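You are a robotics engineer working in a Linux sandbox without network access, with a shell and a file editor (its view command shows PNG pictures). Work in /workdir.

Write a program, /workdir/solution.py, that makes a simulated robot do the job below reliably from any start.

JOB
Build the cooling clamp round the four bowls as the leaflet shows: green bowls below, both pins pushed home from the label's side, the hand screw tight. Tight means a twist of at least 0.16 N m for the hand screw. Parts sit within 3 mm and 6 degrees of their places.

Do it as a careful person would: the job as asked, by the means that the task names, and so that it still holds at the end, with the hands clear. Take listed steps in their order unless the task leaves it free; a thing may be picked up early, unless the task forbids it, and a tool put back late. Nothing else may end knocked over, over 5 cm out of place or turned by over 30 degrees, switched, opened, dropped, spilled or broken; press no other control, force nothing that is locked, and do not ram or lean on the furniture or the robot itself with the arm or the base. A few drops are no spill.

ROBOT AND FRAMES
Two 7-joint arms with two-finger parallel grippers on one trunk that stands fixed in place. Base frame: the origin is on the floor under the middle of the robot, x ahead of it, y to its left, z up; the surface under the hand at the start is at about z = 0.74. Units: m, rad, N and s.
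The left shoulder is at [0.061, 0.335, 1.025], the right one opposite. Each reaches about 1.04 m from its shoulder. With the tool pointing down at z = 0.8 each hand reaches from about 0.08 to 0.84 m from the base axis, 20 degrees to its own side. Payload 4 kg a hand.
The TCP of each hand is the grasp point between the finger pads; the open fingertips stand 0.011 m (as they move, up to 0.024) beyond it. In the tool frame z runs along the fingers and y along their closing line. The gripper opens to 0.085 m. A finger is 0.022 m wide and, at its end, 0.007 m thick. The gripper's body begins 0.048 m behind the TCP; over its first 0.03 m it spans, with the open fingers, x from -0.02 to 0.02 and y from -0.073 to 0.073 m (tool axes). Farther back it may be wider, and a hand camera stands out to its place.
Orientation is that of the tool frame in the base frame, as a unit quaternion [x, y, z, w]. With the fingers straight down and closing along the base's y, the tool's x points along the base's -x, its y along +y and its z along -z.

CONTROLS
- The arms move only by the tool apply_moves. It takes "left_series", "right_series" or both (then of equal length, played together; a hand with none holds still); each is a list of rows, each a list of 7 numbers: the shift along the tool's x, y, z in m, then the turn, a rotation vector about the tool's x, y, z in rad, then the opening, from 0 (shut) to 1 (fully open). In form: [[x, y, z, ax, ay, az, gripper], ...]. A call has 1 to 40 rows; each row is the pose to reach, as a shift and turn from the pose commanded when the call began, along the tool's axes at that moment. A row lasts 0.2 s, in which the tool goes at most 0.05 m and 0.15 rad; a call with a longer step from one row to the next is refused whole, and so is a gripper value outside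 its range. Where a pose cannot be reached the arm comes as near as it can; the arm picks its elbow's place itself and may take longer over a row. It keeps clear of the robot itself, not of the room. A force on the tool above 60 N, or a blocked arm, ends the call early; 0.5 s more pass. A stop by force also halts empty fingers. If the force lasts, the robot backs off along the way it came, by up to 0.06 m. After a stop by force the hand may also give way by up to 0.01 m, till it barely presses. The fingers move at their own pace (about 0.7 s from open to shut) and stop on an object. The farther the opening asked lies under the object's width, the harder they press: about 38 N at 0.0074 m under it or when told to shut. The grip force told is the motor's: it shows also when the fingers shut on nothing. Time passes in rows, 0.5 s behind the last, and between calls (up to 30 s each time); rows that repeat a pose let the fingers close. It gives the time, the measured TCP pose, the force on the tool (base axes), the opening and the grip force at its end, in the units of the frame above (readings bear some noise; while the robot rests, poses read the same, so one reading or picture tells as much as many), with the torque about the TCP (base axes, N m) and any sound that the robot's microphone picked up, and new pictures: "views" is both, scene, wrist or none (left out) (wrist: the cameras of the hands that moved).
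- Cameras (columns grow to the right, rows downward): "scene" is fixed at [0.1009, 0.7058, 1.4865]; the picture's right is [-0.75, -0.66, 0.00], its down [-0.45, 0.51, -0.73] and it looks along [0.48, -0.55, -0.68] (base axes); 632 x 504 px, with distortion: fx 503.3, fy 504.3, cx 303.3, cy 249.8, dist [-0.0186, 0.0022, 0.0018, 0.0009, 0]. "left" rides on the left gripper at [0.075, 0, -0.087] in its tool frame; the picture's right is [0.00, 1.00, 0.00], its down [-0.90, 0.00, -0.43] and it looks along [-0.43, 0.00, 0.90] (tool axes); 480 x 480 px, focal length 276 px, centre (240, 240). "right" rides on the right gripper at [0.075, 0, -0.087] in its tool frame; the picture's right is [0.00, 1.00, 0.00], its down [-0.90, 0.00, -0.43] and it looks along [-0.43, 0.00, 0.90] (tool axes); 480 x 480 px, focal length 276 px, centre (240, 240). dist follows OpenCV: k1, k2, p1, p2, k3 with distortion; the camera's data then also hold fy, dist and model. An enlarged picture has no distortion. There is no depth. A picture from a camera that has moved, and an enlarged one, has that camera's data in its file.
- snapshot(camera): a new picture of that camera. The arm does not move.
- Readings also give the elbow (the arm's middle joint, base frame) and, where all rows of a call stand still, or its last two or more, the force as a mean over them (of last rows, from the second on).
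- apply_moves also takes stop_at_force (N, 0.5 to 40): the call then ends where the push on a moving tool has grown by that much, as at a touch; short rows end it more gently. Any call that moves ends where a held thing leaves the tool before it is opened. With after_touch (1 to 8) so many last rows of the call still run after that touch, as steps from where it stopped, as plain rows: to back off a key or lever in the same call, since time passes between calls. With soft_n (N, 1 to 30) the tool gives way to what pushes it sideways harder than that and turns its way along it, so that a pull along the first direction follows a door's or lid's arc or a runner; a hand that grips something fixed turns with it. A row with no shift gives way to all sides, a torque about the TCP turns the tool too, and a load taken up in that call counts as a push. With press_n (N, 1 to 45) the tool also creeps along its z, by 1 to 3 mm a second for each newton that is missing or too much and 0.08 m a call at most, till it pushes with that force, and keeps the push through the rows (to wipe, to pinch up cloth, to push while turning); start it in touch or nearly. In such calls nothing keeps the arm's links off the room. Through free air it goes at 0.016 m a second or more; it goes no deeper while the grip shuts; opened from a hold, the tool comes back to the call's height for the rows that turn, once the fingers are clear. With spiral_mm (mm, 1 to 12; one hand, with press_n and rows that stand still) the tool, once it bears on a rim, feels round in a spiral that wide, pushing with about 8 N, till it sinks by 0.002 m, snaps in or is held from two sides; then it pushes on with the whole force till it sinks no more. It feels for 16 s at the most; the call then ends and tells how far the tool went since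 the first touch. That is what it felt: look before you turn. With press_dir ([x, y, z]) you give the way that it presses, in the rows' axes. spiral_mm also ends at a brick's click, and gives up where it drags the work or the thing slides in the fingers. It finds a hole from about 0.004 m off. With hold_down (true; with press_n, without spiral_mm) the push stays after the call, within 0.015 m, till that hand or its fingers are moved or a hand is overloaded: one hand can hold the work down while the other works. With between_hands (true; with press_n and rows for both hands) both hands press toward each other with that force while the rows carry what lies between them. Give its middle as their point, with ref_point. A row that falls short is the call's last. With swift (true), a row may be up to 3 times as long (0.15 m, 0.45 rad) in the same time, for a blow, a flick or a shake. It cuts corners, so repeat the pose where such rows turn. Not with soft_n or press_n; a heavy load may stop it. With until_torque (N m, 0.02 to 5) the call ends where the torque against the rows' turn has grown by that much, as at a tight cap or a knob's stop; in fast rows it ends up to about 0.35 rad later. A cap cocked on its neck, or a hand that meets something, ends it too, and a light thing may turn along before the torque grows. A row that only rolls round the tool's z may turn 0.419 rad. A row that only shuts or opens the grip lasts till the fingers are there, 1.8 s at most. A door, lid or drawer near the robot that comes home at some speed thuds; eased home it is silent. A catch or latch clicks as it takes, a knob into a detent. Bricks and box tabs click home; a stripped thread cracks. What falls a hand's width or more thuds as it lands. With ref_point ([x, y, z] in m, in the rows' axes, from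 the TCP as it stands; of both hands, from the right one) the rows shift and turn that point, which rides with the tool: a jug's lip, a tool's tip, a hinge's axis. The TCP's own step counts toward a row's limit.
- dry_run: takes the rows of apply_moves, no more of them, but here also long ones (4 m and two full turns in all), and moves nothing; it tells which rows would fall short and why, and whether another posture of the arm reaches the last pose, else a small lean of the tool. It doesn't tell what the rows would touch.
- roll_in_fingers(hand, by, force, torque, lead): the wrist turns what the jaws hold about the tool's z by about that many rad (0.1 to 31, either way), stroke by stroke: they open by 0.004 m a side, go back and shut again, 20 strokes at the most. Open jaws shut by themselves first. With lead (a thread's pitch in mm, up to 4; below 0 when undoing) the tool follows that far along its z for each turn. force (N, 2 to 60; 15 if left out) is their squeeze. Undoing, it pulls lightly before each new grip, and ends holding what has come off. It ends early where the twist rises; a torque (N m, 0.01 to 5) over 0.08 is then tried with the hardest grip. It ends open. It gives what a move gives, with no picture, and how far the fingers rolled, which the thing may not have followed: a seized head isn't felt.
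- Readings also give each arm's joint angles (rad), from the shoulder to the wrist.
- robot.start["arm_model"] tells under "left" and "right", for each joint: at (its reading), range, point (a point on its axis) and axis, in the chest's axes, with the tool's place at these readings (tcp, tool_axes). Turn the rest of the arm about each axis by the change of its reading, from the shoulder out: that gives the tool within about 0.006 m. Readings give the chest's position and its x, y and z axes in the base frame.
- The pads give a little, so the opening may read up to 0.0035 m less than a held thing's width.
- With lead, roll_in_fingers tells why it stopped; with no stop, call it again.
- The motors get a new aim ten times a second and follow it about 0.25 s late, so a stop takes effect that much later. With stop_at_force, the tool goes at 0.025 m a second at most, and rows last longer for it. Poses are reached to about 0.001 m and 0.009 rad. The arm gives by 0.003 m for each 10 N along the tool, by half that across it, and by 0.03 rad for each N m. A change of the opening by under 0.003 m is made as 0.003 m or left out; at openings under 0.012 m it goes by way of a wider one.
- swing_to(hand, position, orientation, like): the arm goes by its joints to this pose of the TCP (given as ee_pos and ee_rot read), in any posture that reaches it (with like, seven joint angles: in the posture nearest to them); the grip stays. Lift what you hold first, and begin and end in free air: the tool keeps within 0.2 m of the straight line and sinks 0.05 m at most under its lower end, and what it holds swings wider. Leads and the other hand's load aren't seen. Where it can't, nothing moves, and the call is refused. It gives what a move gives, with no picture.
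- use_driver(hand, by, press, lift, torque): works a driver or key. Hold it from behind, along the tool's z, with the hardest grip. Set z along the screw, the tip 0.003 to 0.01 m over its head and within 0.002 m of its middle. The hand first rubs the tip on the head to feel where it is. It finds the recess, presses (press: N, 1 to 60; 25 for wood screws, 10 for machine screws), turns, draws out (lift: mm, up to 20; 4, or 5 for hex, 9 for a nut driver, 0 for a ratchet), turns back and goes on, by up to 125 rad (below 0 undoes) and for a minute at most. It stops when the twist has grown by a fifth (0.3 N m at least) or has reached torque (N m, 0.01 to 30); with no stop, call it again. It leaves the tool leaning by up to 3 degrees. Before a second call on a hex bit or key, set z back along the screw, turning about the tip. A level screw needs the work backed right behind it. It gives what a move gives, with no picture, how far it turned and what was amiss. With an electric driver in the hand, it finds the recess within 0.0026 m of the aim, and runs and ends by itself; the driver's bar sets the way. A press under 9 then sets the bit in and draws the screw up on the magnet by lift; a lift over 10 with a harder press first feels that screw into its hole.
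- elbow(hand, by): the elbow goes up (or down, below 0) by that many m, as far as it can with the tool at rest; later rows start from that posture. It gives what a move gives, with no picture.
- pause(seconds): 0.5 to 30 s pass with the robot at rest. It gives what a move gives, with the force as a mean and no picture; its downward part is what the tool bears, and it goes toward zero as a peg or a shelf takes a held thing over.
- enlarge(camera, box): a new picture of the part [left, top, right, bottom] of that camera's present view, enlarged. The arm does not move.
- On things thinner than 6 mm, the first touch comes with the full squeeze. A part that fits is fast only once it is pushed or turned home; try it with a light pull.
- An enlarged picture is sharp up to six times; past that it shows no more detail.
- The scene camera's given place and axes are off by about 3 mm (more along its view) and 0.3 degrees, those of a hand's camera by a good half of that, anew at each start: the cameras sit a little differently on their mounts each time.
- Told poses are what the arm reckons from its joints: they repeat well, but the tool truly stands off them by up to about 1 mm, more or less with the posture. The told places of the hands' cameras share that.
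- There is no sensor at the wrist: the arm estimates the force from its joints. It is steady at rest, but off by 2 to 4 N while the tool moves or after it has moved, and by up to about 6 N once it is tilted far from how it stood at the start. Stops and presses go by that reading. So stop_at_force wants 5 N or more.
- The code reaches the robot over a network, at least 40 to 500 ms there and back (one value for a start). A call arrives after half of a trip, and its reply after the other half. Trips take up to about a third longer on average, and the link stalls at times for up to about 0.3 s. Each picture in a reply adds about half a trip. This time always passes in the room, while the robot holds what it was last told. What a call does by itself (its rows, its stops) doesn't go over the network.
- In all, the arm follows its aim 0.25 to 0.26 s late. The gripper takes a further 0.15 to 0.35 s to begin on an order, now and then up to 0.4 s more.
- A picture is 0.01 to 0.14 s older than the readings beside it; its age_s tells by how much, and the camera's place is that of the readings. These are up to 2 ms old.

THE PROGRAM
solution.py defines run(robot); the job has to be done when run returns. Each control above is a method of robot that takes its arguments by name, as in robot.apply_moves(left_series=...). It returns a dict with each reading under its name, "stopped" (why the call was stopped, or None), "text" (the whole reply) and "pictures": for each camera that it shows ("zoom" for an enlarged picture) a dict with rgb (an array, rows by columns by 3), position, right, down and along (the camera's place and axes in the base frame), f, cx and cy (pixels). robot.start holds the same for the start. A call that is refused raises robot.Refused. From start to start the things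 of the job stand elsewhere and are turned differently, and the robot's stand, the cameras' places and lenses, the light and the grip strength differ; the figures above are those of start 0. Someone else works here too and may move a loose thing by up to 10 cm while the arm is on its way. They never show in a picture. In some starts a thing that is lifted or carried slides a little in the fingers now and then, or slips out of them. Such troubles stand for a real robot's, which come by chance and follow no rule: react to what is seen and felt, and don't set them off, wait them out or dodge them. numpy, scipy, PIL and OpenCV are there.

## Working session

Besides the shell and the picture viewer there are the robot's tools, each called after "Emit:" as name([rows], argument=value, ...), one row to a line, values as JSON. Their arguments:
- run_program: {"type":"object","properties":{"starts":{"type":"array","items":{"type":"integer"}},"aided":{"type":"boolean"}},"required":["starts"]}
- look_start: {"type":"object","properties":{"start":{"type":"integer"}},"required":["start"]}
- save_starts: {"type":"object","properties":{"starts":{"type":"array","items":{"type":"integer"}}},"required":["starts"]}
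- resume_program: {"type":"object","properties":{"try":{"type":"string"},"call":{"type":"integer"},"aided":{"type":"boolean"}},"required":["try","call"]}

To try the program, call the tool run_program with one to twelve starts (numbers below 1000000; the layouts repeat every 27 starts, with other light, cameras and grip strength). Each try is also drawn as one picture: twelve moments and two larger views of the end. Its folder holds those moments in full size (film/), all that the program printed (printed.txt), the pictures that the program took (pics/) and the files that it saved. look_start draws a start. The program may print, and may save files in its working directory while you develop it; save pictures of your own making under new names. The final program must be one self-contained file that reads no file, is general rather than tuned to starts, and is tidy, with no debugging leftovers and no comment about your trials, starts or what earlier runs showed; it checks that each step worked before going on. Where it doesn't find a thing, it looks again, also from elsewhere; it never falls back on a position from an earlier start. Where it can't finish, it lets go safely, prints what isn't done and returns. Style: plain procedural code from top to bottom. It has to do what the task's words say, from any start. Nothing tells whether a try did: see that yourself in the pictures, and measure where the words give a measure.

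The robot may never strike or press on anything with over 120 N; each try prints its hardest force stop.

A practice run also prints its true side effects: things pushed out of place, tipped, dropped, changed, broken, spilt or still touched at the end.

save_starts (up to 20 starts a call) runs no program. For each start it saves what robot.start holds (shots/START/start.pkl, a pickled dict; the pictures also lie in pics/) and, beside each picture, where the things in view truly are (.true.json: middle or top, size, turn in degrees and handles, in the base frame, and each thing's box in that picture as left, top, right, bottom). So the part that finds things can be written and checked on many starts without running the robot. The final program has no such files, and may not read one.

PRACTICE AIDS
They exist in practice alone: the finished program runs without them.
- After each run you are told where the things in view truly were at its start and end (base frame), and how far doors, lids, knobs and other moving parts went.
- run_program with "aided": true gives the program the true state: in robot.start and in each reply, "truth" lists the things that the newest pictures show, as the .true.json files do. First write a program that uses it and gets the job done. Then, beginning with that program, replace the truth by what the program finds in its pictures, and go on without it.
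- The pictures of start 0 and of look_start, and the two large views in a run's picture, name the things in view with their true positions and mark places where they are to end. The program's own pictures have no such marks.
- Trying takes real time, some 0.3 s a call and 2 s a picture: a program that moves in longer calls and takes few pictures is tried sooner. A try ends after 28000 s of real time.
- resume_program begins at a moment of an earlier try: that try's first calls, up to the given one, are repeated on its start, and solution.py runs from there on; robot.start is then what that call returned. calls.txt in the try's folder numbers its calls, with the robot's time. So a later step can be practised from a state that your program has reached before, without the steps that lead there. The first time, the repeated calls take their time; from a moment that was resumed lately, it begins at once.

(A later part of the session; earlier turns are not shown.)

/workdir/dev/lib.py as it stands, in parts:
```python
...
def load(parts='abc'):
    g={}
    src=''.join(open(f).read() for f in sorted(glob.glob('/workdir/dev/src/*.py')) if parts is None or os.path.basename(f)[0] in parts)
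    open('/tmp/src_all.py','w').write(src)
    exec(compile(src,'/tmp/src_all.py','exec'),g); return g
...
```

Emit:
run_program(starts=[120,121,122,123,124,125,126,127,128,129,130,131])

```text
start 120: the program ran to its end; ended at 977 s after 505 calls; force stops 0; side effects: none; picture: runs/030_start120/film.png
truly, at the start (base frame, m): guide rod middle [0.735, -0.095, 0.789], turned -90.0 degrees; guide rod middle [0.735, -0.15, 0.789], turned -90.0 degrees; guide rod middle [0.735, -0.205, 0.789], turned -90.0 degrees; guide rod middle [0.735, -0.26, 0.789], turned -90.0 degrees; green foil bowl middle [0.759, 0.471, 0.769], turned -153.0 degrees; green foil bowl middle [0.465, 0.311, 0.769], turned 1.0 degrees; gold foil bowl middle [0.702, 0.297, 0.769], turned -90.0 degrees; gold foil bowl middle [0.519, 0.548, 0.765], turned 164.0 degrees; wooden former middle [0.625, -0.17, 0.78], turned -90.0 degrees; yoke bar middle [0.71, 0.08, 0.759], turned -90.0 degrees; locking pin middle [0.519, -0.105, 0.767], turned -90.0 degrees; locking pin middle [0.519, -0.17, 0.767], turned -90.0 degrees; hand screw middle [0.505, -0.25, 0.777], turned 90.0 degrees; clamp base middle [0.545, 0.08, 0.815], turned -90.0 degrees; clamp parts board middle [0.62, 0.08, 0.759], turned -90.0 degrees
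truly, at the end (base frame, m): guide rod middle [0.599, 0.033, 0.799], turned -79.0 degrees; guide rod middle [0.597, 0.136, 0.799], turned -98.0 degrees; guide rod middle [0.495, 0.134, 0.799], turned -90.0 degrees; guide rod middle [0.496, 0.031, 0.799], turned -89.0 degrees; green foil bowl middle [0.547, 0.083, 0.784], turned -140.0 degrees; green foil bowl middle [0.547, 0.084, 0.779], turned -30.0 degrees; gold foil bowl middle [0.548, 0.084, 0.788], turned -46.0 degrees; gold foil bowl middle [0.548, 0.084, 0.792], turned -165.0 degrees; wooden former middle [0.547, 0.084, 0.807], turned -90.0 degrees; yoke bar middle [0.547, 0.083, 0.851], turned -89.0 degrees; locking pin middle [0.548, -0.018, 0.863], turned -88.0 degrees; locking pin middle [0.544, 0.186, 0.862], turned -90.0 degrees; hand screw middle [0.547, 0.083, 0.857], turned 121.0 degrees; relay middle [0.555, 0.825, 0.762], turned -90.0 degrees
The clamp is built and the hand screw is tight.

start 121: the program ran to its end; ended at 1061 s after 525 calls; force stops 0; side effects: none; picture: runs/030_start121/film.png
truly, at the start (base frame, m): guide rod middle [0.735, -0.145, 0.789], turned -90.0 degrees; guide rod middle [0.735, -0.2, 0.789], turned -90.0 degrees; guide rod middle [0.735, -0.255, 0.789], turned -90.0 degrees; guide rod middle [0.735, -0.31, 0.789], turned -90.0 degrees; green foil bowl middle [0.783, 0.425, 0.769], turned -176.0 degrees; green foil bowl middle [0.538, 0.247, 0.769], turned -90.0 degrees; gold foil bowl middle [0.702, 0.247, 0.769], turned -90.0 degrees; gold foil bowl middle [0.464, 0.428, 0.769], turned -68.0 degrees; wooden former middle [0.625, -0.22, 0.78], turned -90.0 degrees; yoke bar middle [0.71, 0.03, 0.759], turned -90.0 degrees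; locking pin middle [0.519, -0.155, 0.767], turned -90.0 degrees; locking pin middle [0.519, -0.22, 0.767], turned -90.0 degrees; hand screw middle [0.505, -0.3, 0.777], turned 90.0 degrees; clamp base middle [0.545, 0.03, 0.815], turned -90.0 degrees; clamp parts board middle [0.62, 0.03, 0.759], turned -90.0 degrees
truly, at the end (base frame, m): guide rod middle [0.602, -0.01, 0.799], turned -77.0 degrees; guide rod middle [0.601, 0.093, 0.799], turned -99.0 degrees; guide rod middle [0.498, 0.092, 0.799], turned -89.0 degrees; guide rod middle [0.499, -0.01, 0.799], turned -88.0 degrees; green foil bowl middle [0.55, 0.041, 0.783], turned -143.0 degrees; green foil bowl middle [0.55, 0.041, 0.779], turned -88.0 degrees; gold foil bowl middle [0.55, 0.041, 0.787], turned -21.0 degrees; gold foil bowl middle [0.55, 0.041, 0.791], turned 14.0 degrees; wooden former middle [0.549, 0.042, 0.806], turned -92.0 degrees; yoke bar middle [0.55, 0.042, 0.851], turned -89.0 degrees; locking pin middle [0.55, -0.06, 0.862], turned -89.0 degrees; locking pin middle [0.548, 0.143, 0.862], turned -89.0 degrees; hand screw middle [0.55, 0.042, 0.857], turned 126.0 degrees; relay middle [0.555, 0.775, 0.762], turned -90.0 degrees
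The pin is not quite in its place.
The clamp is built and the hand screw is tight.

start 122: the program ran to its end; ended at 1057 s after 522 calls; force stops 0; side effects: none; picture: runs/030_start122/film.png
truly, at the start (base frame, m): guide rod middle [0.735, -0.195, 0.789], turned -90.0 degrees; guide rod middle [0.735, -0.25, 0.789], turned -90.0 degrees; guide rod middle [0.735, -0.305, 0.789], turned -90.0 degrees; guide rod middle [0.735, -0.36, 0.789], turned -90.0 degrees; green foil bowl middle [0.769, 0.373, 0.769], turned -111.0 degrees; green foil bowl middle [0.538, 0.197, 0.769], turned -90.0 degrees; gold foil bowl middle [0.702, 0.197, 0.769], turned -90.0 degrees; gold foil bowl middle [0.53, 0.423, 0.769], turned 15.0 degrees; wooden former middle [0.625, -0.27, 0.78], turned -90.0 degrees; yoke bar middle [0.74, -0.02, 0.759], turned 99.0 degrees; locking pin middle [0.519, -0.205, 0.767], turned -90.0 degrees; locking pin middle [0.519, -0.27, 0.767], turned -90.0 degrees; hand screw middle [0.505, -0.35, 0.777], turned 90.0 degrees; clamp base middle [0.545, -0.02, 0.815], turned -90.0 degrees; clamp parts board middle [0.62, -0.02, 0.759], turned -90.0 degrees; cooling clamp leaflet middle [0.89, -0.02, 0.873], turned -90.0 degrees
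truly, at the end (base frame, m): guide rod middle [0.6, -0.065, 0.799], turned -81.0 degrees; guide rod middle [0.601, 0.038, 0.799], turned -101.0 degrees; guide rod middle [0.498, 0.038, 0.799], turned -90.0 degrees; guide rod middle [0.497, -0.065, 0.799], turned -90.0 degrees; green foil bowl middle [0.549, -0.014, 0.783], turned -101.0 degrees; green foil bowl middle [0.549, -0.014, 0.779], turned -105.0 degrees; gold foil bowl middle [0.549, -0.014, 0.787], turned -46.0 degrees; gold foil bowl middle [0.549, -0.013, 0.791], turned 77.0 degrees; wooden former middle [0.548, -0.014, 0.806], turned -90.0 degrees; yoke bar middle [0.549, -0.013, 0.851], turned 90.0 degrees; locking pin middle [0.547, -0.115, 0.862], turned -90.0 degrees; locking pin middle [0.549, 0.089, 0.862], turned -90.0 degrees; hand screw middle [0.549, -0.013, 0.857], turned 121.0 degrees; relay middle [0.555, 0.725, 0.762], turned -90.0 degrees
The pin is not quite in its place.
The clamp is built and the hand screw is tight.

start 123: the program ran to its end; ended at 1072 s after 522 calls; force stops 0; side effects: none; picture: runs/030_start123/film.png
truly, at the start (base frame, m): guide rod middle [0.735, -0.095, 0.789], turned -90.0 degrees; guide rod middle [0.735, -0.15, 0.789], turned -90.0 degrees; guide rod middle [0.735, -0.205, 0.789], turned -90.0 degrees; guide rod middle [0.735, -0.26, 0.789], turned -90.0 degrees; green foil bowl middle [0.744, 0.522, 0.769], turned -152.0 degrees; green foil bowl middle [0.518, 0.297, 0.769], turned -165.0 degrees; gold foil bowl middle [0.702, 0.297, 0.769], turned -90.0 degrees; gold foil bowl middle [0.545, 0.513, 0.769], turned -154.0 degrees; wooden former middle [0.625, -0.17, 0.78], turned -90.0 degrees; yoke bar middle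 [0.71, 0.08, 0.759], turned -90.0 degrees; locking pin middle [0.519, -0.105, 0.767], turned -90.0 degrees; locking pin middle [0.519, -0.17, 0.767], turned -90.0 degrees; hand screw middle [0.505, -0.25, 0.777], turned 90.0 degrees; clamp base middle [0.545, 0.08, 0.815], turned -90.0 degrees; clamp parts board middle [0.62, 0.08, 0.759], turned -90.0 degrees; cooling clamp leaflet middle [0.89, 0.044, 0.873], turned -90.0 degrees
truly, at the end (base frame, m): guide rod middle [0.598, 0.03, 0.799], turned -79.0 degrees; guide rod middle [0.597, 0.133, 0.799], turned -99.0 degrees; guide rod middle [0.494, 0.132, 0.799], turned -90.0 degrees; guide rod middle [0.495, 0.03, 0.799], turned -89.0 degrees; green foil bowl middle [0.546, 0.081, 0.783], turned -111.0 degrees; green foil bowl middle [0.546, 0.081, 0.779], turned -86.0 degrees; gold foil bowl middle [0.546, 0.081, 0.787], turned -48.0 degrees; gold foil bowl middle [0.546, 0.082, 0.791], turned -106.0 degrees; wooden former middle [0.547, 0.081, 0.806], turned -92.0 degrees; yoke bar middle [0.546, 0.082, 0.851], turned -89.0 degrees; locking pin middle [0.546, -0.02, 0.862], turned -89.0 degrees; locking pin middle [0.544, 0.183, 0.862], turned -90.0 degrees; hand screw middle [0.546, 0.082, 0.857], turned 122.0 degrees
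The clamp is built and the hand screw is tight.

start 124: the program ran to its end; ended at 1119 s after 560 calls; force stops 0; side effects: none; picture: runs/030_start124/film.png
truly, at the start (base frame, m): guide rod middle [0.735, -0.095, 0.789], turned -90.0 degrees; guide rod middle [0.735, -0.15, 0.789], turned -90.0 degrees; guide rod middle [0.735, -0.205, 0.789], turned -90.0 degrees; guide rod middle [0.735, -0.26, 0.789], turned -90.0 degrees; green foil bowl middle [0.772, 0.502, 0.769], turned 54.0 degrees; green foil bowl middle [0.426, 0.297, 0.764], turned -91.0 degrees; gold foil bowl middle [0.702, 0.297, 0.769], turned -90.0 degrees; gold foil bowl middle [0.504, 0.503, 0.769], turned 120.0 degrees; wooden former middle [0.625, -0.17, 0.78], turned -90.0 degrees; yoke bar middle [0.71, 0.08, 0.759], turned -90.0 degrees; locking pin middle [0.519, -0.105, 0.767], turned -90.0 degrees; locking pin middle [0.519, -0.17, 0.767], turned -90.0 degrees; hand screw middle [0.505, -0.25, 0.777], turned 90.0 degrees; clamp base middle [0.545, 0.08, 0.815], turned -90.0 degrees; clamp parts board middle [0.62, 0.08, 0.759], turned -90.0 degrees
truly, at the end (base frame, m): guide rod middle [0.598, 0.032, 0.799], turned -80.0 degrees; guide rod middle [0.598, 0.136, 0.799], turned -100.0 degrees; guide rod middle [0.495, 0.135, 0.799], turned -90.0 degrees; guide rod middle [0.495, 0.033, 0.799], turned -89.0 degrees; green foil bowl middle [0.547, 0.084, 0.783], turned 71.0 degrees; green foil bowl middle [0.547, 0.084, 0.779], turned -140.0 degrees; gold foil bowl middle [0.547, 0.085, 0.787], turned -45.0 degrees; gold foil bowl middle [0.546, 0.085, 0.791], turned 165.0 degrees; wooden former middle [0.546, 0.084, 0.806], turned -87.0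 degrees; yoke bar middle [0.546, 0.084, 0.851], turned -90.0 degrees; locking pin middle [0.546, -0.018, 0.862], turned -90.0 degrees; locking pin middle [0.545, 0.186, 0.862], turned -90.0 degrees; hand screw middle [0.546, 0.084, 0.857], turned 121.0 degrees
Trying again: the fingers did not get hold of the former.
Trying again: the former has slipped out of the fingers.
The clamp is built and the hand screw is tight.

start 125: the program ran to its end; ended at 15 s after 5 calls; force stops 0; side effects: none; picture: runs/030_start125/film.png
truly, at the start (base frame, m): guide rod middle [0.735, -0.045, 0.789], turned -90.0 degrees; guide rod middle [0.735, -0.1, 0.789], turned -90.0 degrees; guide rod middle [0.735, -0.155, 0.789], turned -90.0 degrees; guide rod middle [0.735, -0.21, 0.789], turned -90.0 degrees; green foil bowl middle [0.763, 0.521, 0.769], turned -3.0 degrees; green foil bowl middle [0.538, 0.347, 0.769], turned -90.0 degrees; gold foil bowl middle [0.702, 0.347, 0.769], turned -90.0 degrees; gold foil bowl middle [0.53, 0.523, 0.769], turned 160.0 degrees; wooden former middle [0.756, -0.303, 0.78], turned -139.0 degrees; yoke bar middle [0.71, 0.13, 0.759], turned -90.0 degrees; locking pin middle [0.519, -0.055, 0.767], turned -90.0 degrees; locking pin middle [0.519, -0.12, 0.767], turned -90.0 degrees; hand screw middle [0.505, -0.2, 0.777], turned 90.0 degrees; clamp base middle [0.545, 0.13, 0.815], turned -90.0 degrees; clamp parts board middle [0.62, 0.13, 0.759], turned -90.0 degrees
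truly, at the end (base frame, m): guide rod middle [0.735, -0.1, 0.789], turned -90.0 degrees; guide rod middle [0.735, -0.155, 0.789], turned -90.0 degrees; guide rod middle [0.735, -0.21, 0.789], turned -90.0 degrees; green foil bowl middle [0.763, 0.521, 0.769], turned -3.0 degrees; green foil bowl middle [0.538, 0.347, 0.769], turned -90.0 degrees; gold foil bowl middle [0.702, 0.347, 0.769], turned -90.0 degrees; gold foil bowl middle [0.53, 0.523, 0.769], turned 160.0 degrees; wooden former middle [0.756, -0.303, 0.78], turned -139.0 degrees; yoke bar middle [0.71, 0.13, 0.759], turned -90.0 degrees; locking pin middle [0.519, -0.055, 0.767], turned -90.0 degrees; locking pin middle [0.519, -0.12, 0.767], turned -90.0 degrees; hand screw middle [0.505, -0.2, 0.777], turned 90.0 degrees
Giving up: the right hand did not get where it was sent.
Not done: rod 1, rod 2, rod 3, rod 4, bowl 1, bowl 2, bowl 3, bowl 4, former, yoke, pin 1, pin 2, hand screw, tightening the hand screw.

start 126: the program ran to its end; ended at 1112 s after 542 calls; force stops 0; side effects: none; picture: runs/030_start126/film.png
truly, at the start (base frame, m): guide rod middle [0.735, -0.095, 0.789], turned -90.0 degrees; guide rod middle [0.735, -0.15, 0.789], turned -90.0 degrees; guide rod middle [0.735, -0.205, 0.789], turned -90.0 degrees; guide rod middle [0.735, -0.26, 0.789], turned -90.0 degrees; green foil bowl middle [0.781, 0.516, 0.769], turned -81.0 degrees; green foil bowl middle [0.538, 0.297, 0.769], turned -90.0 degrees; gold foil bowl middle [0.702, 0.297, 0.769], turned -90.0 degrees; gold foil bowl middle [0.476, 0.522, 0.769], turned -22.0 degrees; wooden former middle [0.625, -0.17, 0.78], turned -90.0 degrees; yoke bar middle [0.71, 0.08, 0.759],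 turned -90.0 degrees; locking pin middle [0.519, -0.105, 0.767], turned -90.0 degrees; locking pin middle [0.519, -0.17, 0.767], turned -90.0 degrees; hand screw middle [0.505, -0.25, 0.777], turned 90.0 degrees; clamp base middle [0.545, 0.08, 0.815], turned -90.0 degrees; clamp parts board middle [0.62, 0.08, 0.759], turned -90.0 degrees; cooling clamp leaflet middle [0.897, 0.072, 0.873], turned -90.0 degrees
truly, at the end (base frame, m): guide rod middle [0.599, 0.033, 0.799], turned -77.0 degrees; guide rod middle [0.597, 0.136, 0.799], turned -98.0 degrees; guide rod middle [0.494, 0.134, 0.799], turned -89.0 degrees; guide rod middle [0.496, 0.03, 0.799], turned -97.0 degrees; green foil bowl middle [0.547, 0.083, 0.783], turned -40.0 degrees; green foil bowl middle [0.547, 0.083, 0.779], turned -13.0 degrees; gold foil bowl middle [0.547, 0.083, 0.787], turned -17.0 degrees; gold foil bowl middle [0.547, 0.083, 0.792], turned 47.0 degrees; wooden former middle [0.546, 0.083, 0.807], turned -87.0 degrees; yoke bar middle [0.546, 0.083, 0.851], turned -89.0 degrees; locking pin middle [0.548, -0.019, 0.862], turned -89.0 degrees; locking pin middle [0.543, 0.185, 0.862], turned -89.0 degrees; hand screw middle [0.546, 0.083, 0.857], turned 123.0 degrees
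The clamp is built and the hand screw is tight.

start 127: the program ran to its end; ended at 1030 s after 532 calls; force stops 0; side effects: none; picture: runs/030_start127/film.png
truly, at the start (base frame, m): guide rod middle [0.735, -0.095, 0.789], turned -90.0 degrees; guide rod middle [0.735, -0.15, 0.789], turned -90.0 degrees; guide rod middle [0.735, -0.205, 0.789], turned -90.0 degrees; guide rod middle [0.735, -0.26, 0.789], turned -90.0 degrees; green foil bowl middle [0.755, 0.501, 0.769], turned 59.0 degrees; green foil bowl middle [0.538, 0.297, 0.769], turned -90.0 degrees; gold foil bowl middle [0.702, 0.297, 0.769], turned -90.0 degrees; gold foil bowl middle [0.476, 0.47, 0.769], turned 125.0 degrees; wooden former middle [0.625, -0.17, 0.78], turned -90.0 degrees; yoke bar middle [0.71, 0.08, 0.759], turned -90.0 degrees; locking pin middle [0.519, -0.105, 0.767], turned -90.0 degrees; locking pin middle [0.519, -0.17, 0.767], turned -90.0 degrees; hand screw middle [0.505, -0.25, 0.777], turned 90.0 degrees; clamp base middle [0.545, 0.08, 0.815], turned -90.0 degrees; clamp parts board middle [0.62, 0.08, 0.759], turned -90.0 degrees; cooling clamp leaflet middle [0.896, 0.07, 0.873], turned -90.0 degrees
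truly, at the end (base frame, m): guide rod middle [0.597, 0.03, 0.799], turned -80.0 degrees; guide rod middle [0.597, 0.133, 0.799], turned -100.0 degrees; guide rod middle [0.494, 0.132, 0.799], turned -90.0 degrees; guide rod middle [0.494, 0.03, 0.799], turned -90.0 degrees; green foil bowl middle [0.546, 0.081, 0.783], turned 79.0 degrees; green foil bowl middle [0.546, 0.081, 0.779], turned -103.0 degrees; gold foil bowl middle [0.546, 0.081, 0.787], turned -39.0 degrees; gold foil bowl middle [0.545, 0.081, 0.792], turned -173.0 degrees; wooden former middle [0.546, 0.082, 0.808], turned -89.0 degrees; yoke bar middle [0.546, 0.081, 0.851], turned -89.0 degrees; locking pin middle [0.545, -0.021, 0.862], turned -90.0 degrees; locking pin middle [0.544, 0.183, 0.862], turned -90.0 degrees; hand screw middle [0.546, 0.081, 0.857], turned 122.0 degrees
The clamp is built and the hand screw is tight.

start 128: the program ran to its end; ended at 1250 s after 518 calls; force stops 0; side effects: none; picture: runs/030_start128/film.png
truly, at the start (base frame, m): guide rod middle [0.735, -0.095, 0.789], turned -90.0 degrees; guide rod middle [0.735, -0.15, 0.789], turned -90.0 degrees; guide rod middle [0.735, -0.205, 0.789], turned -90.0 degrees; guide rod middle [0.735, -0.26, 0.789], turned -90.0 degrees; green foil bowl middle [0.775, 0.501, 0.769], turned -16.0 degrees; green foil bowl middle [0.426, 0.328, 0.764], turned -88.0 degrees; gold foil bowl middle [0.702, 0.297, 0.769], turned -90.0 degrees; gold foil bowl middle [0.458, 0.512, 0.769], turned -36.0 degrees; wooden former middle [0.625, -0.17, 0.78], turned -90.0 degrees; yoke bar middle [0.71, 0.08, 0.759], turned -90.0 degrees; locking pin middle [0.519, -0.105, 0.767], turned -90.0 degrees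; locking pin middle [0.519, -0.17, 0.767], turned -90.0 degrees; hand screw middle [0.505, -0.25, 0.777], turned 90.0 degrees; clamp base middle [0.545, 0.08, 0.815], turned -90.0 degrees; clamp parts board middle [0.62, 0.08, 0.759], turned -90.0 degrees
truly, at the end (base frame, m): guide rod middle [0.597, 0.031, 0.799], turned -70.0 degrees; guide rod middle [0.596, 0.134, 0.799], turned -99.0 degrees; guide rod middle [0.493, 0.133, 0.799], turned -79.0 degrees; guide rod middle [0.494, 0.03, 0.799], turned -90.0 degrees; green foil bowl middle [0.546, 0.082, 0.783], turned 11.0 degrees; green foil bowl middle [0.545, 0.081, 0.779], turned -142.0 degrees; gold foil bowl middle [0.546, 0.081, 0.787], turned -46.0 degrees; gold foil bowl middle [0.546, 0.081, 0.791], turned 16.0 degrees; wooden former middle [0.545, 0.081, 0.806], turned -89.0 degrees; yoke bar middle [0.545, 0.082, 0.851], turned -89.0 degrees; locking pin middle [0.545, -0.02, 0.862], turned -89.0 degrees; locking pin middle [0.544, 0.184, 0.862], turned -90.0 degrees; hand screw middle [0.545, 0.082, 0.857], turned 123.0 degrees
The clamp is built and the hand screw is tight.

start 129: the program ran to its end; ended at 1064 s after 550 calls; force stops 0; side effects: none; picture: runs/030_start129/film.png
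truly, at the start (base frame, m): guide rod middle [0.735, -0.095, 0.789], turned -90.0 degrees; guide rod middle [0.735, -0.15, 0.789], turned -90.0 degrees; guide rod middle [0.735, -0.205, 0.789], turned -90.0 degrees; guide rod middle [0.735, -0.26, 0.789], turned -90.0 degrees; green foil bowl middle [0.751, 0.518, 0.769], turned 5.0 degrees; green foil bowl middle [0.538, 0.297, 0.769], turned -90.0 degrees; gold foil bowl middle [0.702, 0.297, 0.769], turned -90.0 degrees; gold foil bowl middle [0.525, 0.524, 0.769], turned 72.0 degrees; wooden former middle [0.625, -0.17, 0.78], turned -90.0 degrees; yoke bar middle [0.71, 0.08, 0.759], turned -90.0 degrees; locking pin middle [0.519, -0.105, 0.767], turned -90.0 degrees; locking pin middle [0.519, -0.17, 0.767], turned -90.0 degrees; hand screw middle [0.505, -0.25, 0.777], turned 90.0 degrees; clamp base middle [0.545, 0.08, 0.815], turned -90.0 degrees; clamp parts board middle [0.62, 0.08, 0.759], turned -90.0 degrees
truly, at the end (base frame, m): guide rod middle [0.598, 0.036, 0.799], turned -80.0 degrees; guide rod middle [0.598, 0.139, 0.799], turned -101.0 degrees; guide rod middle [0.495, 0.139, 0.799], turned -101.0 degrees; guide rod middle [0.496, 0.036, 0.799], turned -96.0 degrees; green foil bowl middle [0.547, 0.087, 0.783], turned 54.0 degrees; green foil bowl middle [0.547, 0.087, 0.779], turned -10.0 degrees; gold foil bowl middle [0.547, 0.087, 0.787], turned -152.0 degrees; gold foil bowl middle [0.548, 0.088, 0.791], turned 120.0 degrees; wooden former middle [0.547, 0.088, 0.806], turned -89.0 degrees; yoke bar middle [0.547, 0.088, 0.851], turned -90.0 degrees; locking pin middle [0.546, -0.015, 0.862], turned -89.0 degrees; locking pin middle [0.545, 0.189, 0.862], turned -90.0 degrees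; hand screw middle [0.547, 0.088, 0.857], turned 121.0 degrees
Trying again: the gold bowl is no longer where it was.
The clamp is built and the hand screw is tight.

start 130: the program ran to its end; ended at 1300 s after 532 calls; force stops 0; side effects: none; picture: runs/030_start130/film.png
truly, at the start (base frame, m): guide rod middle [0.735, -0.095, 0.789], turned -90.0 degrees; guide rod middle [0.735, -0.15, 0.789], turned -90.0 degrees; guide rod middle [0.735, -0.205, 0.789], turned -90.0 degrees; guide rod middle [0.735, -0.26, 0.789], turned -90.0 degrees; green foil bowl middle [0.79, 0.467, 0.768], turned -60.0 degrees; green foil bowl middle [0.508, 0.314, 0.769], turned 13.0 degrees; gold foil bowl middle [0.702, 0.297, 0.769], turned -90.0 degrees; gold foil bowl middle [0.487, 0.548, 0.765], turned -130.0 degrees; wooden former middle [0.625, -0.17, 0.78], turned -90.0 degrees; yoke bar middle [0.71, 0.08, 0.759], turned -90.0 degrees; locking pin middle [0.519, -0.105, 0.767], turned -90.0 degrees; locking pin middle [0.519, -0.17, 0.767], turned -90.0 degrees; hand screw middle [0.505, -0.25, 0.777], turned 90.0 degrees; clamp base middle [0.545, 0.08, 0.815], turned -90.0 degrees; clamp parts board middle [0.62, 0.08, 0.759], turned -90.0 degrees
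truly, at the end (base frame, m): guide rod middle [0.597, 0.031, 0.799], turned -80.0 degrees; guide rod middle [0.598, 0.134, 0.799], turned -100.0 degrees; guide rod middle [0.495, 0.134, 0.799], turned -90.0 degrees; guide rod middle [0.495, 0.031, 0.799], turned -90.0 degrees; green foil bowl middle [0.547, 0.082, 0.784], turned -41.0 degrees; green foil bowl middle [0.547, 0.083, 0.779], turned 88.0 degrees; gold foil bowl middle [0.547, 0.082, 0.788], turned -40.0 degrees; gold foil bowl middle [0.547, 0.082, 0.793], turned -91.0 degrees; wooden former middle [0.547, 0.084, 0.808], turned -91.0 degrees; yoke bar middle [0.546, 0.082, 0.851], turned -90.0 degrees; locking pin middle [0.545, -0.019, 0.862], turned -90.0 degrees; locking pin middle [0.545, 0.185, 0.862], turned -89.0 degrees; hand screw middle [0.546, 0.082, 0.857], turned 120.0 degrees
The clamp is built and the hand screw is tight.

start 131: the program ran to its end; ended at 1234 s after 528 calls; force stops 0; side effects: none; picture: runs/030_start131/film.png
truly, at the start (base frame, m): guide rod middle [0.735, -0.095, 0.789], turned -90.0 degrees; guide rod middle [0.735, -0.15, 0.789], turned -90.0 degrees; guide rod middle [0.735, -0.205, 0.789], turned -90.0 degrees; guide rod middle [0.735, -0.26, 0.789], turned -90.0 degrees; green foil bowl middle [0.702, 0.459, 0.769], turned -90.0 degrees; green foil bowl middle [0.506, 0.303, 0.769], turned -1.0 degrees; gold foil bowl middle [0.702, 0.297, 0.769], turned -90.0 degrees; gold foil bowl middle [0.49, 0.507, 0.769], turned 137.0 degrees; wooden former middle [0.625, -0.17, 0.78], turned -90.0 degrees; yoke bar middle [0.71, 0.08, 0.759], turned -90.0 degrees; locking pin middle [0.519, -0.105, 0.767], turned -90.0 degrees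; locking pin middle [0.519, -0.17, 0.767], turned -90.0 degrees; hand screw middle [0.505, -0.25, 0.777], turned 90.0 degrees; clamp base middle [0.545, 0.08, 0.815], turned -90.0 degrees; clamp parts board middle [0.62, 0.08, 0.759], turned -90.0 degrees
truly, at the end (base frame, m): guide rod middle [0.598, 0.034, 0.799], turned -80.0 degrees; guide rod middle [0.599, 0.137, 0.799], turned -101.0 degrees; guide rod middle [0.496, 0.137, 0.799], turned -90.0 degrees; guide rod middle [0.496, 0.034, 0.799], turned -90.0 degrees; green foil bowl middle [0.547, 0.085, 0.783], turned -118.0 degrees; green foil bowl middle [0.547, 0.085, 0.779], turned 61.0 degrees; gold foil bowl middle [0.547, 0.085, 0.788], turned -45.0 degrees; gold foil bowl middle [0.547, 0.085, 0.792], turned -163.0 degrees; wooden former middle [0.547, 0.084, 0.807], turned -90.0 degrees; yoke bar middle [0.547, 0.086, 0.851], turned -90.0 degrees; locking pin middle [0.546, -0.017, 0.862], turned -91.0 degrees; locking pin middle [0.546, 0.187, 0.862], turned -89.0 degrees; hand screw middle [0.547, 0.086, 0.857], turned 120.0 degrees
Trying again: the green bowl is no longer where it was.
The clamp is built and the hand screw is tight.
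```

```bash
cd /workdir; cat runs/030_start125/calls.txt; cat runs/030_start125/printed.txt; ls runs/030_start125 runs/030_start125/pics runs/030_start125/film
```

```text
1 6.8 s apply_moves
2 12.0 s apply_moves
3 13.3 s apply_moves
4 14.9 s apply_moves
Giving up: the right hand did not get where it was sent.
Not done: rod 1, rod 2, rod 3, rod 4, bowl 1, bowl 2, bowl 3, bowl 4, former, yoke, pin 1, pin 2, hand screw, tightening the hand screw.
runs/030_start125:
calls.txt
film
film.png
pics
printed.txt
solution.py

runs/030_start125/film:
00_0s.png
01_0s.png
02_7s.png
03_7s.png
04_7s.png
05_7s.png
06_12s.png
07_12s.png
08_12s.png
09_12s.png
10_15s.png
11_15s.png

runs/030_start125/pics:
000_left.json
000_left.png
000_right.json
000_right.png
000_scene.json
000_scene.png
```

View /workdir/runs/030_start125/film.png

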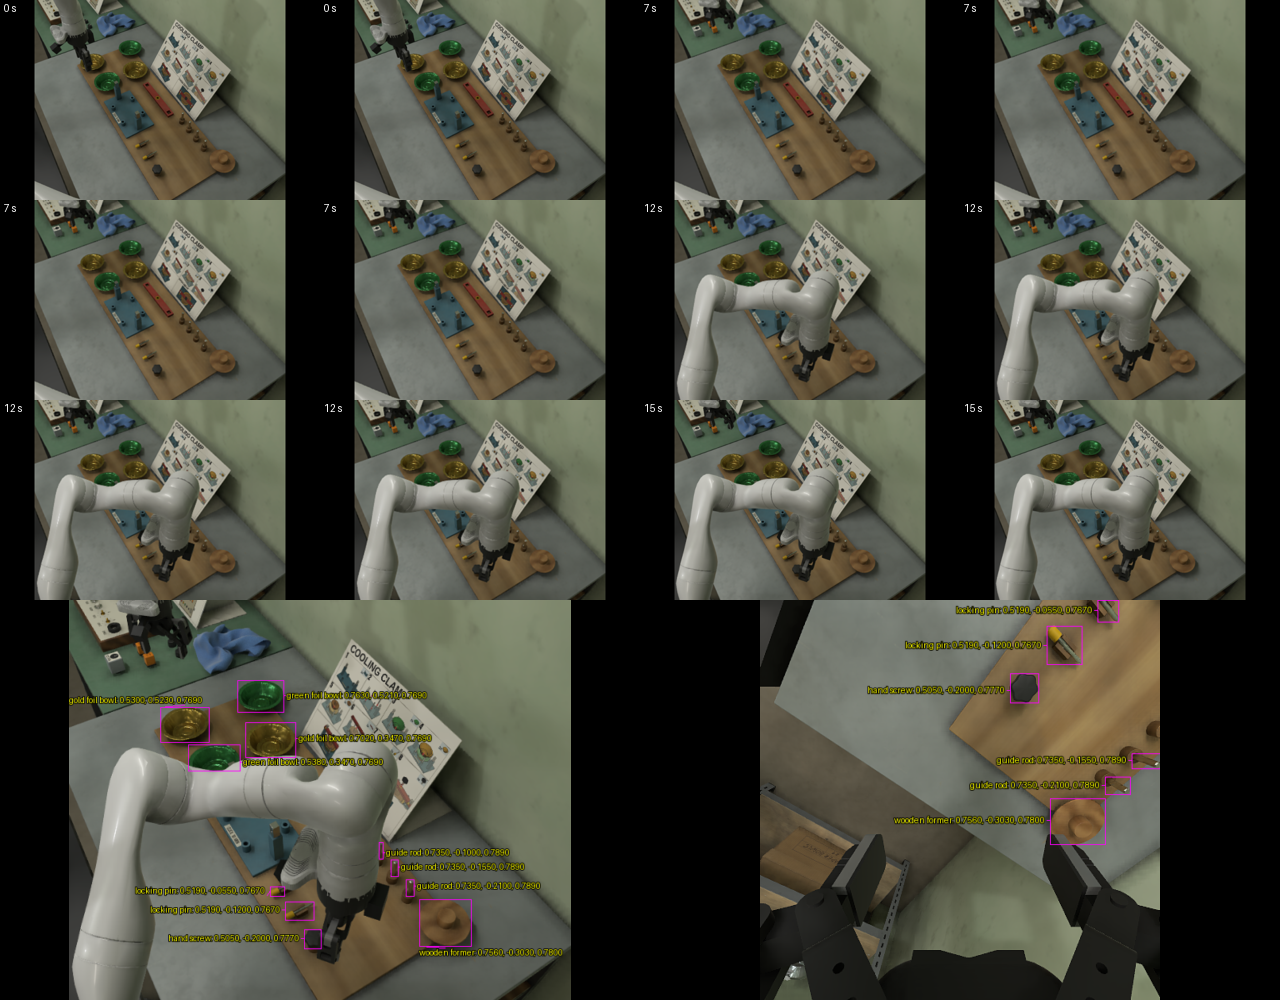

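Emit:
save_starts(starts=[125])

```text
shots/125: start.pkl, pics/000_scene.true.json, pics/000_right.true.json, pics/000_left.true.json
```

```bash
cd /workdir; python3 - <<'E'
import pickle,glob,numpy as np
np.set_printoptions(precision=3,suppress=True,linewidth=170)
st=pickle.load(open('shots/125/start.pkl','rb'))
for k,v in st.items():
    if k not in('pictures','arm_model','text'): print(k,v)
m=st['arm_model']['right']; print({k:np.array(v) for k,v in m.items() if k in('range','at')})
for h in('left','right'):
    A=np.array([pickle.load(open(f,'rb'))[h+'_joint angles'] for f in glob.glob('shots/*/start.pkl')]); print(h,A.min(0),A.max(0))
    A=np.array([pickle.load(open(f,'rb'))[h+'_ee_pos'] for f in glob.glob('shots/*/start.pkl')]); print(h,A.min(0),A.max(0))
for s in sorted(int(f.split('/')[1]) for f in glob.glob('shots/*/start.pkl')):
    st=pickle.load(open(f'shots/{s}/start.pkl','rb')); print(s,np.array(st['right_joint angles']),np.array(st['right_ee_pos']),np.array(st['left_joint angles']),np.array(st['left_ee_pos']))
E
```

```text
stopped None
time 0.0
left_ee_pos [0.4173, 0.1926, 1.0987]
left_ee_rot [0.0, 1.0, 0.0, -0.001]
left_ft_force [0.0, 0.0, 0.0]
left_wrist_torque [0.0, 0.0, 0.0]
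left_finger_gap 0.0853
left_grip_force 0.1
left_joint angles [0.038, 0.192, -0.405, 1.491, 0.075, 1.475, 2.698]
left_elbow [0.1381, 0.3331, 1.438]
right_ee_pos [0.3222, -0.5603, 1.0901]
right_ee_rot [0.0, 1.0, 0.0, 0.0]
right_ft_force [0.0, 0.0, 0.0]
right_wrist_torque [0.0, 0.0, 0.0]
right_finger_gap 0.0853
right_grip_force 0.1
right_joint angles [-0.579, 0.086, 0.162, 1.627, -0.014, 1.431, -2.398]
right_elbow [0.088, -0.3549, 1.444]
chest position [0.0001, -0.0, 1.0248]
chest axes [[1.0, 0.0004, 0.0], [-0.0004, 1.0, 0.0], [0.0, 0.0, 1.0]]
{'at': array([-0.579,  0.086,  0.162,  1.626, -0.014,  1.43 , -2.398]), 'range': array([[-3.054,  3.054],
       [-2.199,  2.199],
       [-3.054,  3.054],
       [ 0.035,  2.531],
       [-3.054,  3.054],
       [-2.042,  2.042],
       [-3.054,  3.054]])}
left [-0.48   0.192 -1.173  1.138  0.075  1.279  2.346] [ 0.438  0.6   -0.265  1.55   0.534  1.6    2.815]
left [0.413 0.062 1.002] [0.533 0.245 1.111]
right [-0.744  0.086 -1.491  1.335 -0.014  1.323 -2.398] [0.34  0.688 0.162 1.627 0.689 1.593 2.635]
right [ 0.322 -0.56   1.002] [ 0.537 -0.089  1.109]
0 [-0.571  0.583 -1.225  1.56   0.555  1.389  2.442] [ 0.479 -0.256  1.017] [ 0.122  0.382 -0.562  1.464  0.206  1.354  2.445] [0.445 0.116 1.041]
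1 [-0.698  0.653 -1.442  1.564  0.648  1.497  2.375] [ 0.467 -0.278  1.035] [-0.173  0.202 -0.644  1.525  0.122  1.454  2.663] [0.413 0.201 1.093]
2 [-0.59   0.593 -1.258  1.557  0.571  1.41   2.429] [ 0.478 -0.259  1.021] [ 0.002  0.232 -0.51   1.456  0.112  1.484  2.632] [0.423 0.177 1.098]
3 [-0.209  0.565 -0.874  1.414  0.433  1.361  2.464] [ 0.511 -0.185  1.011] [-0.106  0.335 -0.424  1.464  0.136  1.37   2.815] [0.485 0.245 1.052]
4 [-0.168  0.3   -0.806  1.407  0.215  1.524  2.517] [ 0.428 -0.168  1.106] [ 0.047  0.211 -0.433  1.433  0.089  1.515  2.665] [0.422 0.182 1.11 ]
5 [-0.309  0.487 -0.911  1.375  0.38   1.459  2.555] [ 0.498 -0.217  1.058] [-0.093  0.407 -0.524  1.421  0.204  1.368  2.705] [0.499 0.215 1.041]
6 [-0.248  0.548 -0.869  1.466  0.422  1.323  2.489] [ 0.505 -0.2    1.002] [-0.08   0.497 -0.667  1.337  0.304  1.408  2.567] [0.513 0.178 1.038]
7 [-0.628  0.607 -1.407  1.429  0.6    1.593  2.414] [ 0.476 -0.263  1.075] [ 0.115  0.33  -0.529  1.381  0.166  1.473  2.505] [0.441 0.13  1.085]
8 [ 0.124  0.353 -0.555  1.351  0.185  1.489  2.473] [ 0.444 -0.119  1.087] [-0.346  0.44  -0.822  1.511  0.328  1.332  2.634] [0.487 0.242 1.026]
9 [-0.145  0.333 -0.789  1.525  0.239  1.381  2.48 ] [ 0.431 -0.161  1.057] [-0.028  0.34  -0.674  1.506  0.215  1.37   2.48 ] [0.436 0.146 1.052]
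10 [-0.269  0.536 -0.951  1.335  0.429  1.478  2.491] [ 0.507 -0.197  1.055] [-0.48   0.578 -1.173  1.473  0.534  1.44   2.44 ] [0.49  0.236 1.034]
11 [-0.005  0.274 -0.59   1.388  0.15   1.525  2.569] [ 0.431 -0.161  1.108] [ 0.028  0.265 -0.503  1.55   0.131  1.36   2.599] [0.427 0.169 1.057]
12 [-0.25   0.536 -0.895  1.405  0.417  1.398  2.496] [ 0.506 -0.198  1.028] [-0.112  0.476 -0.654  1.388  0.288  1.374  2.595] [0.508 0.192 1.031]
13 [-0.744  0.688 -1.491  1.62   0.689  1.48   2.344] [ 0.462 -0.288  1.021] [ 0.225  0.346 -0.431  1.304  0.141  1.52   2.501] [0.446 0.112 1.097]
14 [-0.623  0.62  -1.283  1.614  0.604  1.368  2.407] [ 0.474 -0.266  1.002] [ 0.438  0.415 -0.265  1.138  0.105  1.6    2.464] [0.455 0.062 1.111]
15 [-0.302  0.607 -0.916  1.396  0.482  1.37   2.522] [ 0.531 -0.224  1.004] [-0.031  0.248 -0.552  1.529  0.131  1.401  2.615] [0.424 0.178 1.072]
16 [-0.311  0.272 -0.876  1.559  0.209  1.408  2.56 ] [ 0.417 -0.194  1.073] [-0.122  0.431 -0.611  1.384  0.246  1.401  2.655] [0.502 0.207 1.048]
17 [-0.106  0.328 -0.756  1.478  0.225  1.424  2.485] [ 0.433 -0.156  1.07 ] [-0.305  0.272 -0.873  1.55   0.211  1.417  2.559] [0.417 0.193 1.075]
18 [-0.223  0.274 -0.806  1.499  0.199  1.45   2.555] [ 0.422 -0.183  1.086] [-0.058  0.253 -0.611  1.408  0.145  1.524  2.595] [0.426 0.174 1.11 ]
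19 [-0.674  0.325 -1.325  1.518  0.316  1.543  2.496] [ 0.402 -0.224  1.109] [-0.176  0.534 -0.836  1.337  0.391  1.442  2.505] [0.511 0.184 1.041]
20 [-0.234  0.293 -0.833  1.538  0.218  1.407  2.531] [ 0.423 -0.18   1.07 ] [-0.086  0.494 -0.665  1.353  0.304  1.396  2.569] [0.512 0.181 1.035]
21 [-0.579  0.522 -1.105  1.405  0.464  1.492  2.635] [ 0.499 -0.292  1.061] [-0.171  0.445 -0.63   1.504  0.267  1.279  2.653] [0.497 0.219 1.008]
22 [-0.483  0.298 -1.11   1.491  0.267  1.517  2.517] [ 0.412 -0.204  1.104] [-0.002  0.51  -0.576  1.353  0.278  1.358  2.567] [0.518 0.165 1.019]
23 [-0.154  0.312 -0.785  1.485  0.22   1.435  2.505] [ 0.429 -0.165  1.076] [-0.002  0.532 -0.593  1.377  0.298  1.318  2.539] [0.52  0.159 1.004]
24 [-0.609  0.686 -1.147  1.408  0.621  1.436  2.613] [ 0.537 -0.324  1.007] [ 0.136  0.6   -0.562  1.22   0.311  1.405  2.471] [0.533 0.107 1.014]
25 [-0.271  0.529 -0.899  1.424  0.414  1.384  2.505] [ 0.504 -0.204  1.026] [-0.124  0.431 -0.609  1.389  0.244  1.396  2.658] [0.501 0.208 1.046]
26 [ 0.34   0.382 -0.319  1.358  0.119  1.419  2.487] [ 0.451 -0.089  1.06 ] [-0.246  0.48  -0.754  1.517  0.337  1.279  2.592] [0.497 0.22  1.002]
27 [-0.489  0.541 -1.166  1.422  0.496  1.496  2.484] [ 0.488 -0.24   1.059] [ 0.157  0.319 -0.445  1.454  0.138  1.4    2.536] [0.44  0.134 1.063]
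28 [-0.466  0.494 -1.038  1.496  0.428  1.396  2.55 ] [ 0.484 -0.247  1.036] [-0.003  0.337 -0.661  1.44   0.206  1.435  2.48 ] [0.438 0.142 1.072]
29 [-0.468  0.559 -1.183  1.393  0.513  1.522  2.461] [ 0.491 -0.234  1.064] [-0.175  0.417 -0.602  1.496  0.243  1.302  2.688] [0.494 0.227 1.02 ]
30 [-0.084  0.326 -0.726  1.489  0.215  1.41   2.492] [ 0.432 -0.154  1.066] [-0.195  0.436 -0.67   1.456  0.272  1.346  2.649] [0.496 0.22  1.03 ]
31 [ 0.026  0.375 -0.684  1.424  0.236  1.424  2.429] [ 0.442 -0.125  1.064] [-0.309  0.436 -0.77   1.524  0.311  1.307  2.646] [0.488 0.239 1.018]
32 [-0.014  0.278 -0.602  1.398  0.157  1.511  2.562] [ 0.431 -0.16   1.104] [-0.351  0.475 -0.86   1.536  0.368  1.3    2.588] [0.489 0.237 1.01 ]
33 [-0.599  0.356 -1.286  1.539  0.34   1.504  2.45 ] [ 0.407 -0.212  1.093] [ 0.11   0.323 -0.52   1.398  0.159  1.461  2.517] [0.44  0.134 1.082]
34 [-0.351  0.581 -1.073  1.405  0.504  1.45   2.433] [ 0.502 -0.207  1.036] [-0.255  0.518 -0.848  1.456  0.393  1.344  2.524] [0.503 0.207 1.015]
35 [ 0.084  0.309 -0.548  1.349  0.161  1.524  2.524] [ 0.439 -0.139  1.104] [-0.194  0.421 -0.674  1.396  0.26   1.415  2.665] [0.496 0.221 1.054]
36 [-0.234  0.293 -0.86   1.415  0.218  1.531  2.527] [ 0.425 -0.177  1.109] [-0.017  0.52  -0.595  1.375  0.29   1.335  2.557] [0.517 0.166 1.011]
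37 [-0.223  0.286 -0.834  1.456  0.209  1.491  2.539] [ 0.424 -0.178  1.097] [-0.286  0.422 -1.059  1.527  0.372  1.408  2.346] [0.432 0.159 1.053]
38 [-0.579  0.572 -1.239  1.531  0.545  1.426  2.452] [ 0.479 -0.258  1.03 ] [ 0.119  0.354 -0.552  1.405  0.185  1.435  2.473] [0.443 0.122 1.069]
39 [-0.735  0.311 -1.347  1.552  0.304  1.52   2.525] [ 0.397 -0.233  1.104] [ 0.155  0.312 -0.442  1.438  0.133  1.421  2.543] [0.439 0.136 1.07 ]
125 [-0.579  0.086  0.162  1.627 -0.014  1.431 -2.398] [ 0.322 -0.56   1.09 ] [ 0.038  0.192 -0.405  1.491  0.075  1.475  2.698] [0.417 0.193 1.099]
```

Emit:
save_starts(starts=[5000,5001,5002,5003,5004,5005,5006,5007,5008,5009,5010,5011,5012,5013,5014,5015,5016,5017,5018,5019])

```text
shots/5000: start.pkl, pics/000_scene.true.json, pics/000_right.true.json, pics/000_left.true.json
shots/5001: start.pkl, pics/000_scene.true.json, pics/000_right.true.json, pics/000_left.true.json
shots/5002: start.pkl, pics/000_scene.true.json, pics/000_right.true.json, pics/000_left.true.json
shots/5003: start.pkl, pics/000_scene.true.json, pics/000_right.true.json, pics/000_left.true.json
shots/5004: start.pkl, pics/000_scene.true.json, pics/000_right.true.json, pics/000_left.true.json
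shots/5005: start.pkl, pics/000_scene.true.json, pics/000_right.true.json, pics/000_left.true.json
shots/5006: start.pkl, pics/000_scene.true.json, pics/000_right.true.json, pics/000_left.true.json
shots/5007: start.pkl, pics/000_scene.true.json, pics/000_right.true.json, pics/000_left.true.json
shots/5008: start.pkl, pics/000_scene.true.json, pics/000_right.true.json, pics/000_left.true.json
shots/5009: start.pkl, pics/000_scene.true.json, pics/000_right.true.json, pics/000_left.true.json
shots/5010: start.pkl, pics/000_scene.true.json, pics/000_right.true.json, pics/000_left.true.json
shots/5011: start.pkl, pics/000_scene.true.json, pics/000_right.true.json, pics/000_left.true.json
shots/5012: start.pkl, pics/000_scene.true.json, pics/000_right.true.json, pics/000_left.true.json
shots/5013: start.pkl, pics/000_scene.true.json, pics/000_right.true.json, pics/000_left.true.json
shots/5014: start.pkl, pics/000_scene.true.json, pics/000_right.true.json, pics/000_left.true.json
shots/5015: start.pkl, pics/000_scene.true.json, pics/000_right.true.json, pics/000_left.true.json
shots/5016: start.pkl, pics/000_scene.true.json, pics/000_right.true.json, pics/000_left.true.json
shots/5017: start.pkl, pics/000_scene.true.json, pics/000_right.true.json, pics/000_left.true.json
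shots/5018: start.pkl, pics/000_scene.true.json, pics/000_right.true.json, pics/000_left.true.json
shots/5019: start.pkl, pics/000_scene.true.json, pics/000_right.true.json, pics/000_left.true.json
```

Emit:
save_starts(starts=[71020,71021,71022,71023,71024,71025,71026,71027,71028,71029,71030,71031,71032,71033,71034,71035,71036,71037,71038,71039])

```text
shots/71020: start.pkl, pics/000_scene.true.json, pics/000_right.true.json, pics/000_left.true.json
shots/71021: start.pkl, pics/000_scene.true.json, pics/000_right.true.json, pics/000_left.true.json
shots/71022: start.pkl, pics/000_scene.true.json, pics/000_right.true.json, pics/000_left.true.json
shots/71023: start.pkl, pics/000_scene.true.json, pics/000_right.true.json, pics/000_left.true.json
shots/71024: start.pkl, pics/000_scene.true.json, pics/000_right.true.json, pics/000_left.true.json
shots/71025: start.pkl, pics/000_scene.true.json, pics/000_right.true.json, pics/000_left.true.json
shots/71026: start.pkl, pics/000_scene.true.json, pics/000_right.true.json, pics/000_left.true.json
shots/71027: start.pkl, pics/000_scene.true.json, pics/000_right.true.json, pics/000_left.true.json
shots/71028: start.pkl, pics/000_scene.true.json, pics/000_right.true.json, pics/000_left.true.json
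shots/71029: start.pkl, pics/000_scene.true.json, pics/000_right.true.json, pics/000_left.true.json
shots/71030: start.pkl, pics/000_scene.true.json, pics/000_right.true.json, pics/000_left.true.json
shots/71031: start.pkl, pics/000_scene.true.json, pics/000_right.true.json, pics/000_left.true.json
shots/71032: start.pkl, pics/000_scene.true.json, pics/000_right.true.json, pics/000_left.true.json
shots/71033: start.pkl, pics/000_scene.true.json, pics/000_right.true.json, pics/000_left.true.json
shots/71034: start.pkl, pics/000_scene.true.json, pics/000_right.true.json, pics/000_left.true.json
shots/71035: start.pkl, pics/000_scene.true.json, pics/000_right.true.json, pics/000_left.true.json
shots/71036: start.pkl, pics/000_scene.true.json, pics/000_right.true.json, pics/000_left.true.json
shots/71037: start.pkl, pics/000_scene.true.json, pics/000_right.true.json, pics/000_left.true.json
shots/71038: start.pkl, pics/000_scene.true.json, pics/000_right.true.json, pics/000_left.true.json
shots/71039: start.pkl, pics/000_scene.true.json, pics/000_right.true.json, pics/000_left.true.json
```

Emit:
save_starts(starts=[804040,804041,804042,804043,804044,804045,804046,804047,804048,804049,804050,804051,804052,804053,804054,804055,804056,804057,804058,804059])

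```text
shots/804040: start.pkl, pics/000_scene.true.json, pics/000_right.true.json, pics/000_left.true.json
shots/804041: start.pkl, pics/000_scene.true.json, pics/000_right.true.json, pics/000_left.true.json
shots/804042: start.pkl, pics/000_scene.true.json, pics/000_right.true.json, pics/000_left.true.json
shots/804043: start.pkl, pics/000_scene.true.json, pics/000_right.true.json, pics/000_left.true.json
shots/804044: start.pkl, pics/000_scene.true.json, pics/000_right.true.json, pics/000_left.true.json
shots/804045: start.pkl, pics/000_scene.true.json, pics/000_right.true.json, pics/000_left.true.json
shots/804046: start.pkl, pics/000_scene.true.json, pics/000_right.true.json, pics/000_left.true.json
shots/804047: start.pkl, pics/000_scene.true.json, pics/000_right.true.json, pics/000_left.true.json
shots/804048: start.pkl, pics/000_scene.true.json, pics/000_right.true.json, pics/000_left.true.json
shots/804049: start.pkl, pics/000_scene.true.json, pics/000_right.true.json, pics/000_left.true.json
shots/804050: start.pkl, pics/000_scene.true.json, pics/000_right.true.json, pics/000_left.true.json
shots/804051: start.pkl, pics/000_scene.true.json, pics/000_right.true.json, pics/000_left.true.json
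shots/804052: start.pkl, pics/000_scene.true.json, pics/000_right.true.json, pics/000_left.true.json
shots/804053: start.pkl, pics/000_scene.true.json, pics/000_right.true.json, pics/000_left.true.json
shots/804054: start.pkl, pics/000_scene.true.json, pics/000_right.true.json, pics/000_left.true.json
shots/804055: start.pkl, pics/000_scene.true.json, pics/000_right.true.json, pics/000_left.true.json
shots/804056: start.pkl, pics/000_scene.true.json, pics/000_right.true.json, pics/000_left.true.json
shots/804057: start.pkl, pics/000_scene.true.json, pics/000_right.true.json, pics/000_left.true.json
shots/804058: start.pkl, pics/000_scene.true.json, pics/000_right.true.json, pics/000_left.true.json
shots/804059: start.pkl, pics/000_scene.true.json, pics/000_right.true.json, pics/000_left.true.json
```

```bash
cd /workdir; python3 - <<'E'
import pickle,glob,json,numpy as np
np.set_printoptions(precision=2,suppress=True,linewidth=200)
for s in sorted(int(f.split('/')[1]) for f in glob.glob('shots/*/start.pkl')):
    if s<100: continue
    st=pickle.load(open(f'shots/{s}/start.pkl','rb'))
    T=json.load(open(f'shots/{s}/pics/000_scene.true.json'))['things']; b=[t['centre'] for t in T if t['name']=='clamp base']
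    odd=lambda h: abs(st[h+'_joint angles'][6]-2.5)>.35 or not .39<st[h+'_ee_pos'][0]<.55 or not .05<abs(st[h+'_ee_pos'][1])<.34
    if odd('left') or odd('right'): print(s,np.array(st['right_joint angles']),np.array(st['right_ee_pos']),np.array(st['left_joint angles']),np.array(st['left_ee_pos']),b,np.array(st['pictures']['scene']['position']))
E
```

```text
125 [-0.58  0.09  0.16  1.63 -0.01  1.43 -2.4 ] [ 0.32 -0.56  1.09] [ 0.04  0.19 -0.41  1.49  0.07  1.48  2.7 ] [0.42 0.19 1.1 ] [[0.545, 0.13, 0.815]] [ 0.25 -0.6   1.79]
71023 [-0.71  0.68 -1.25  1.42  0.64  1.49  2.63] [ 0.52 -0.35  1.03] [ 0.32  0.38 -0.36  1.24  0.13  1.55  2.48] [0.45 0.09 1.1 ] [[0.545, 0.03, 0.815]] [0.33 0.85 1.45]
71024 [-0.65  0.58 -1.35  1.49  0.56  1.52  2.45] [ 0.47 -0.27  1.06] [ 0.39  0.33 -0.47  1.53  0.15  1.32  2.26] [0.37 0.05 1.04] [[0.545, -0.02, 0.815]] [0.24 0.67 1.56]
71028 [-0.8   0.09  0.    1.67  0.    1.38 -2.34] [ 0.3  -0.58  1.07] [ 0.03  0.22 -0.46  1.51  0.1   1.43  2.65] [0.42 0.18 1.08] [[0.545, 0.08, 0.815]] [ 0.27 -0.62  1.81]
```

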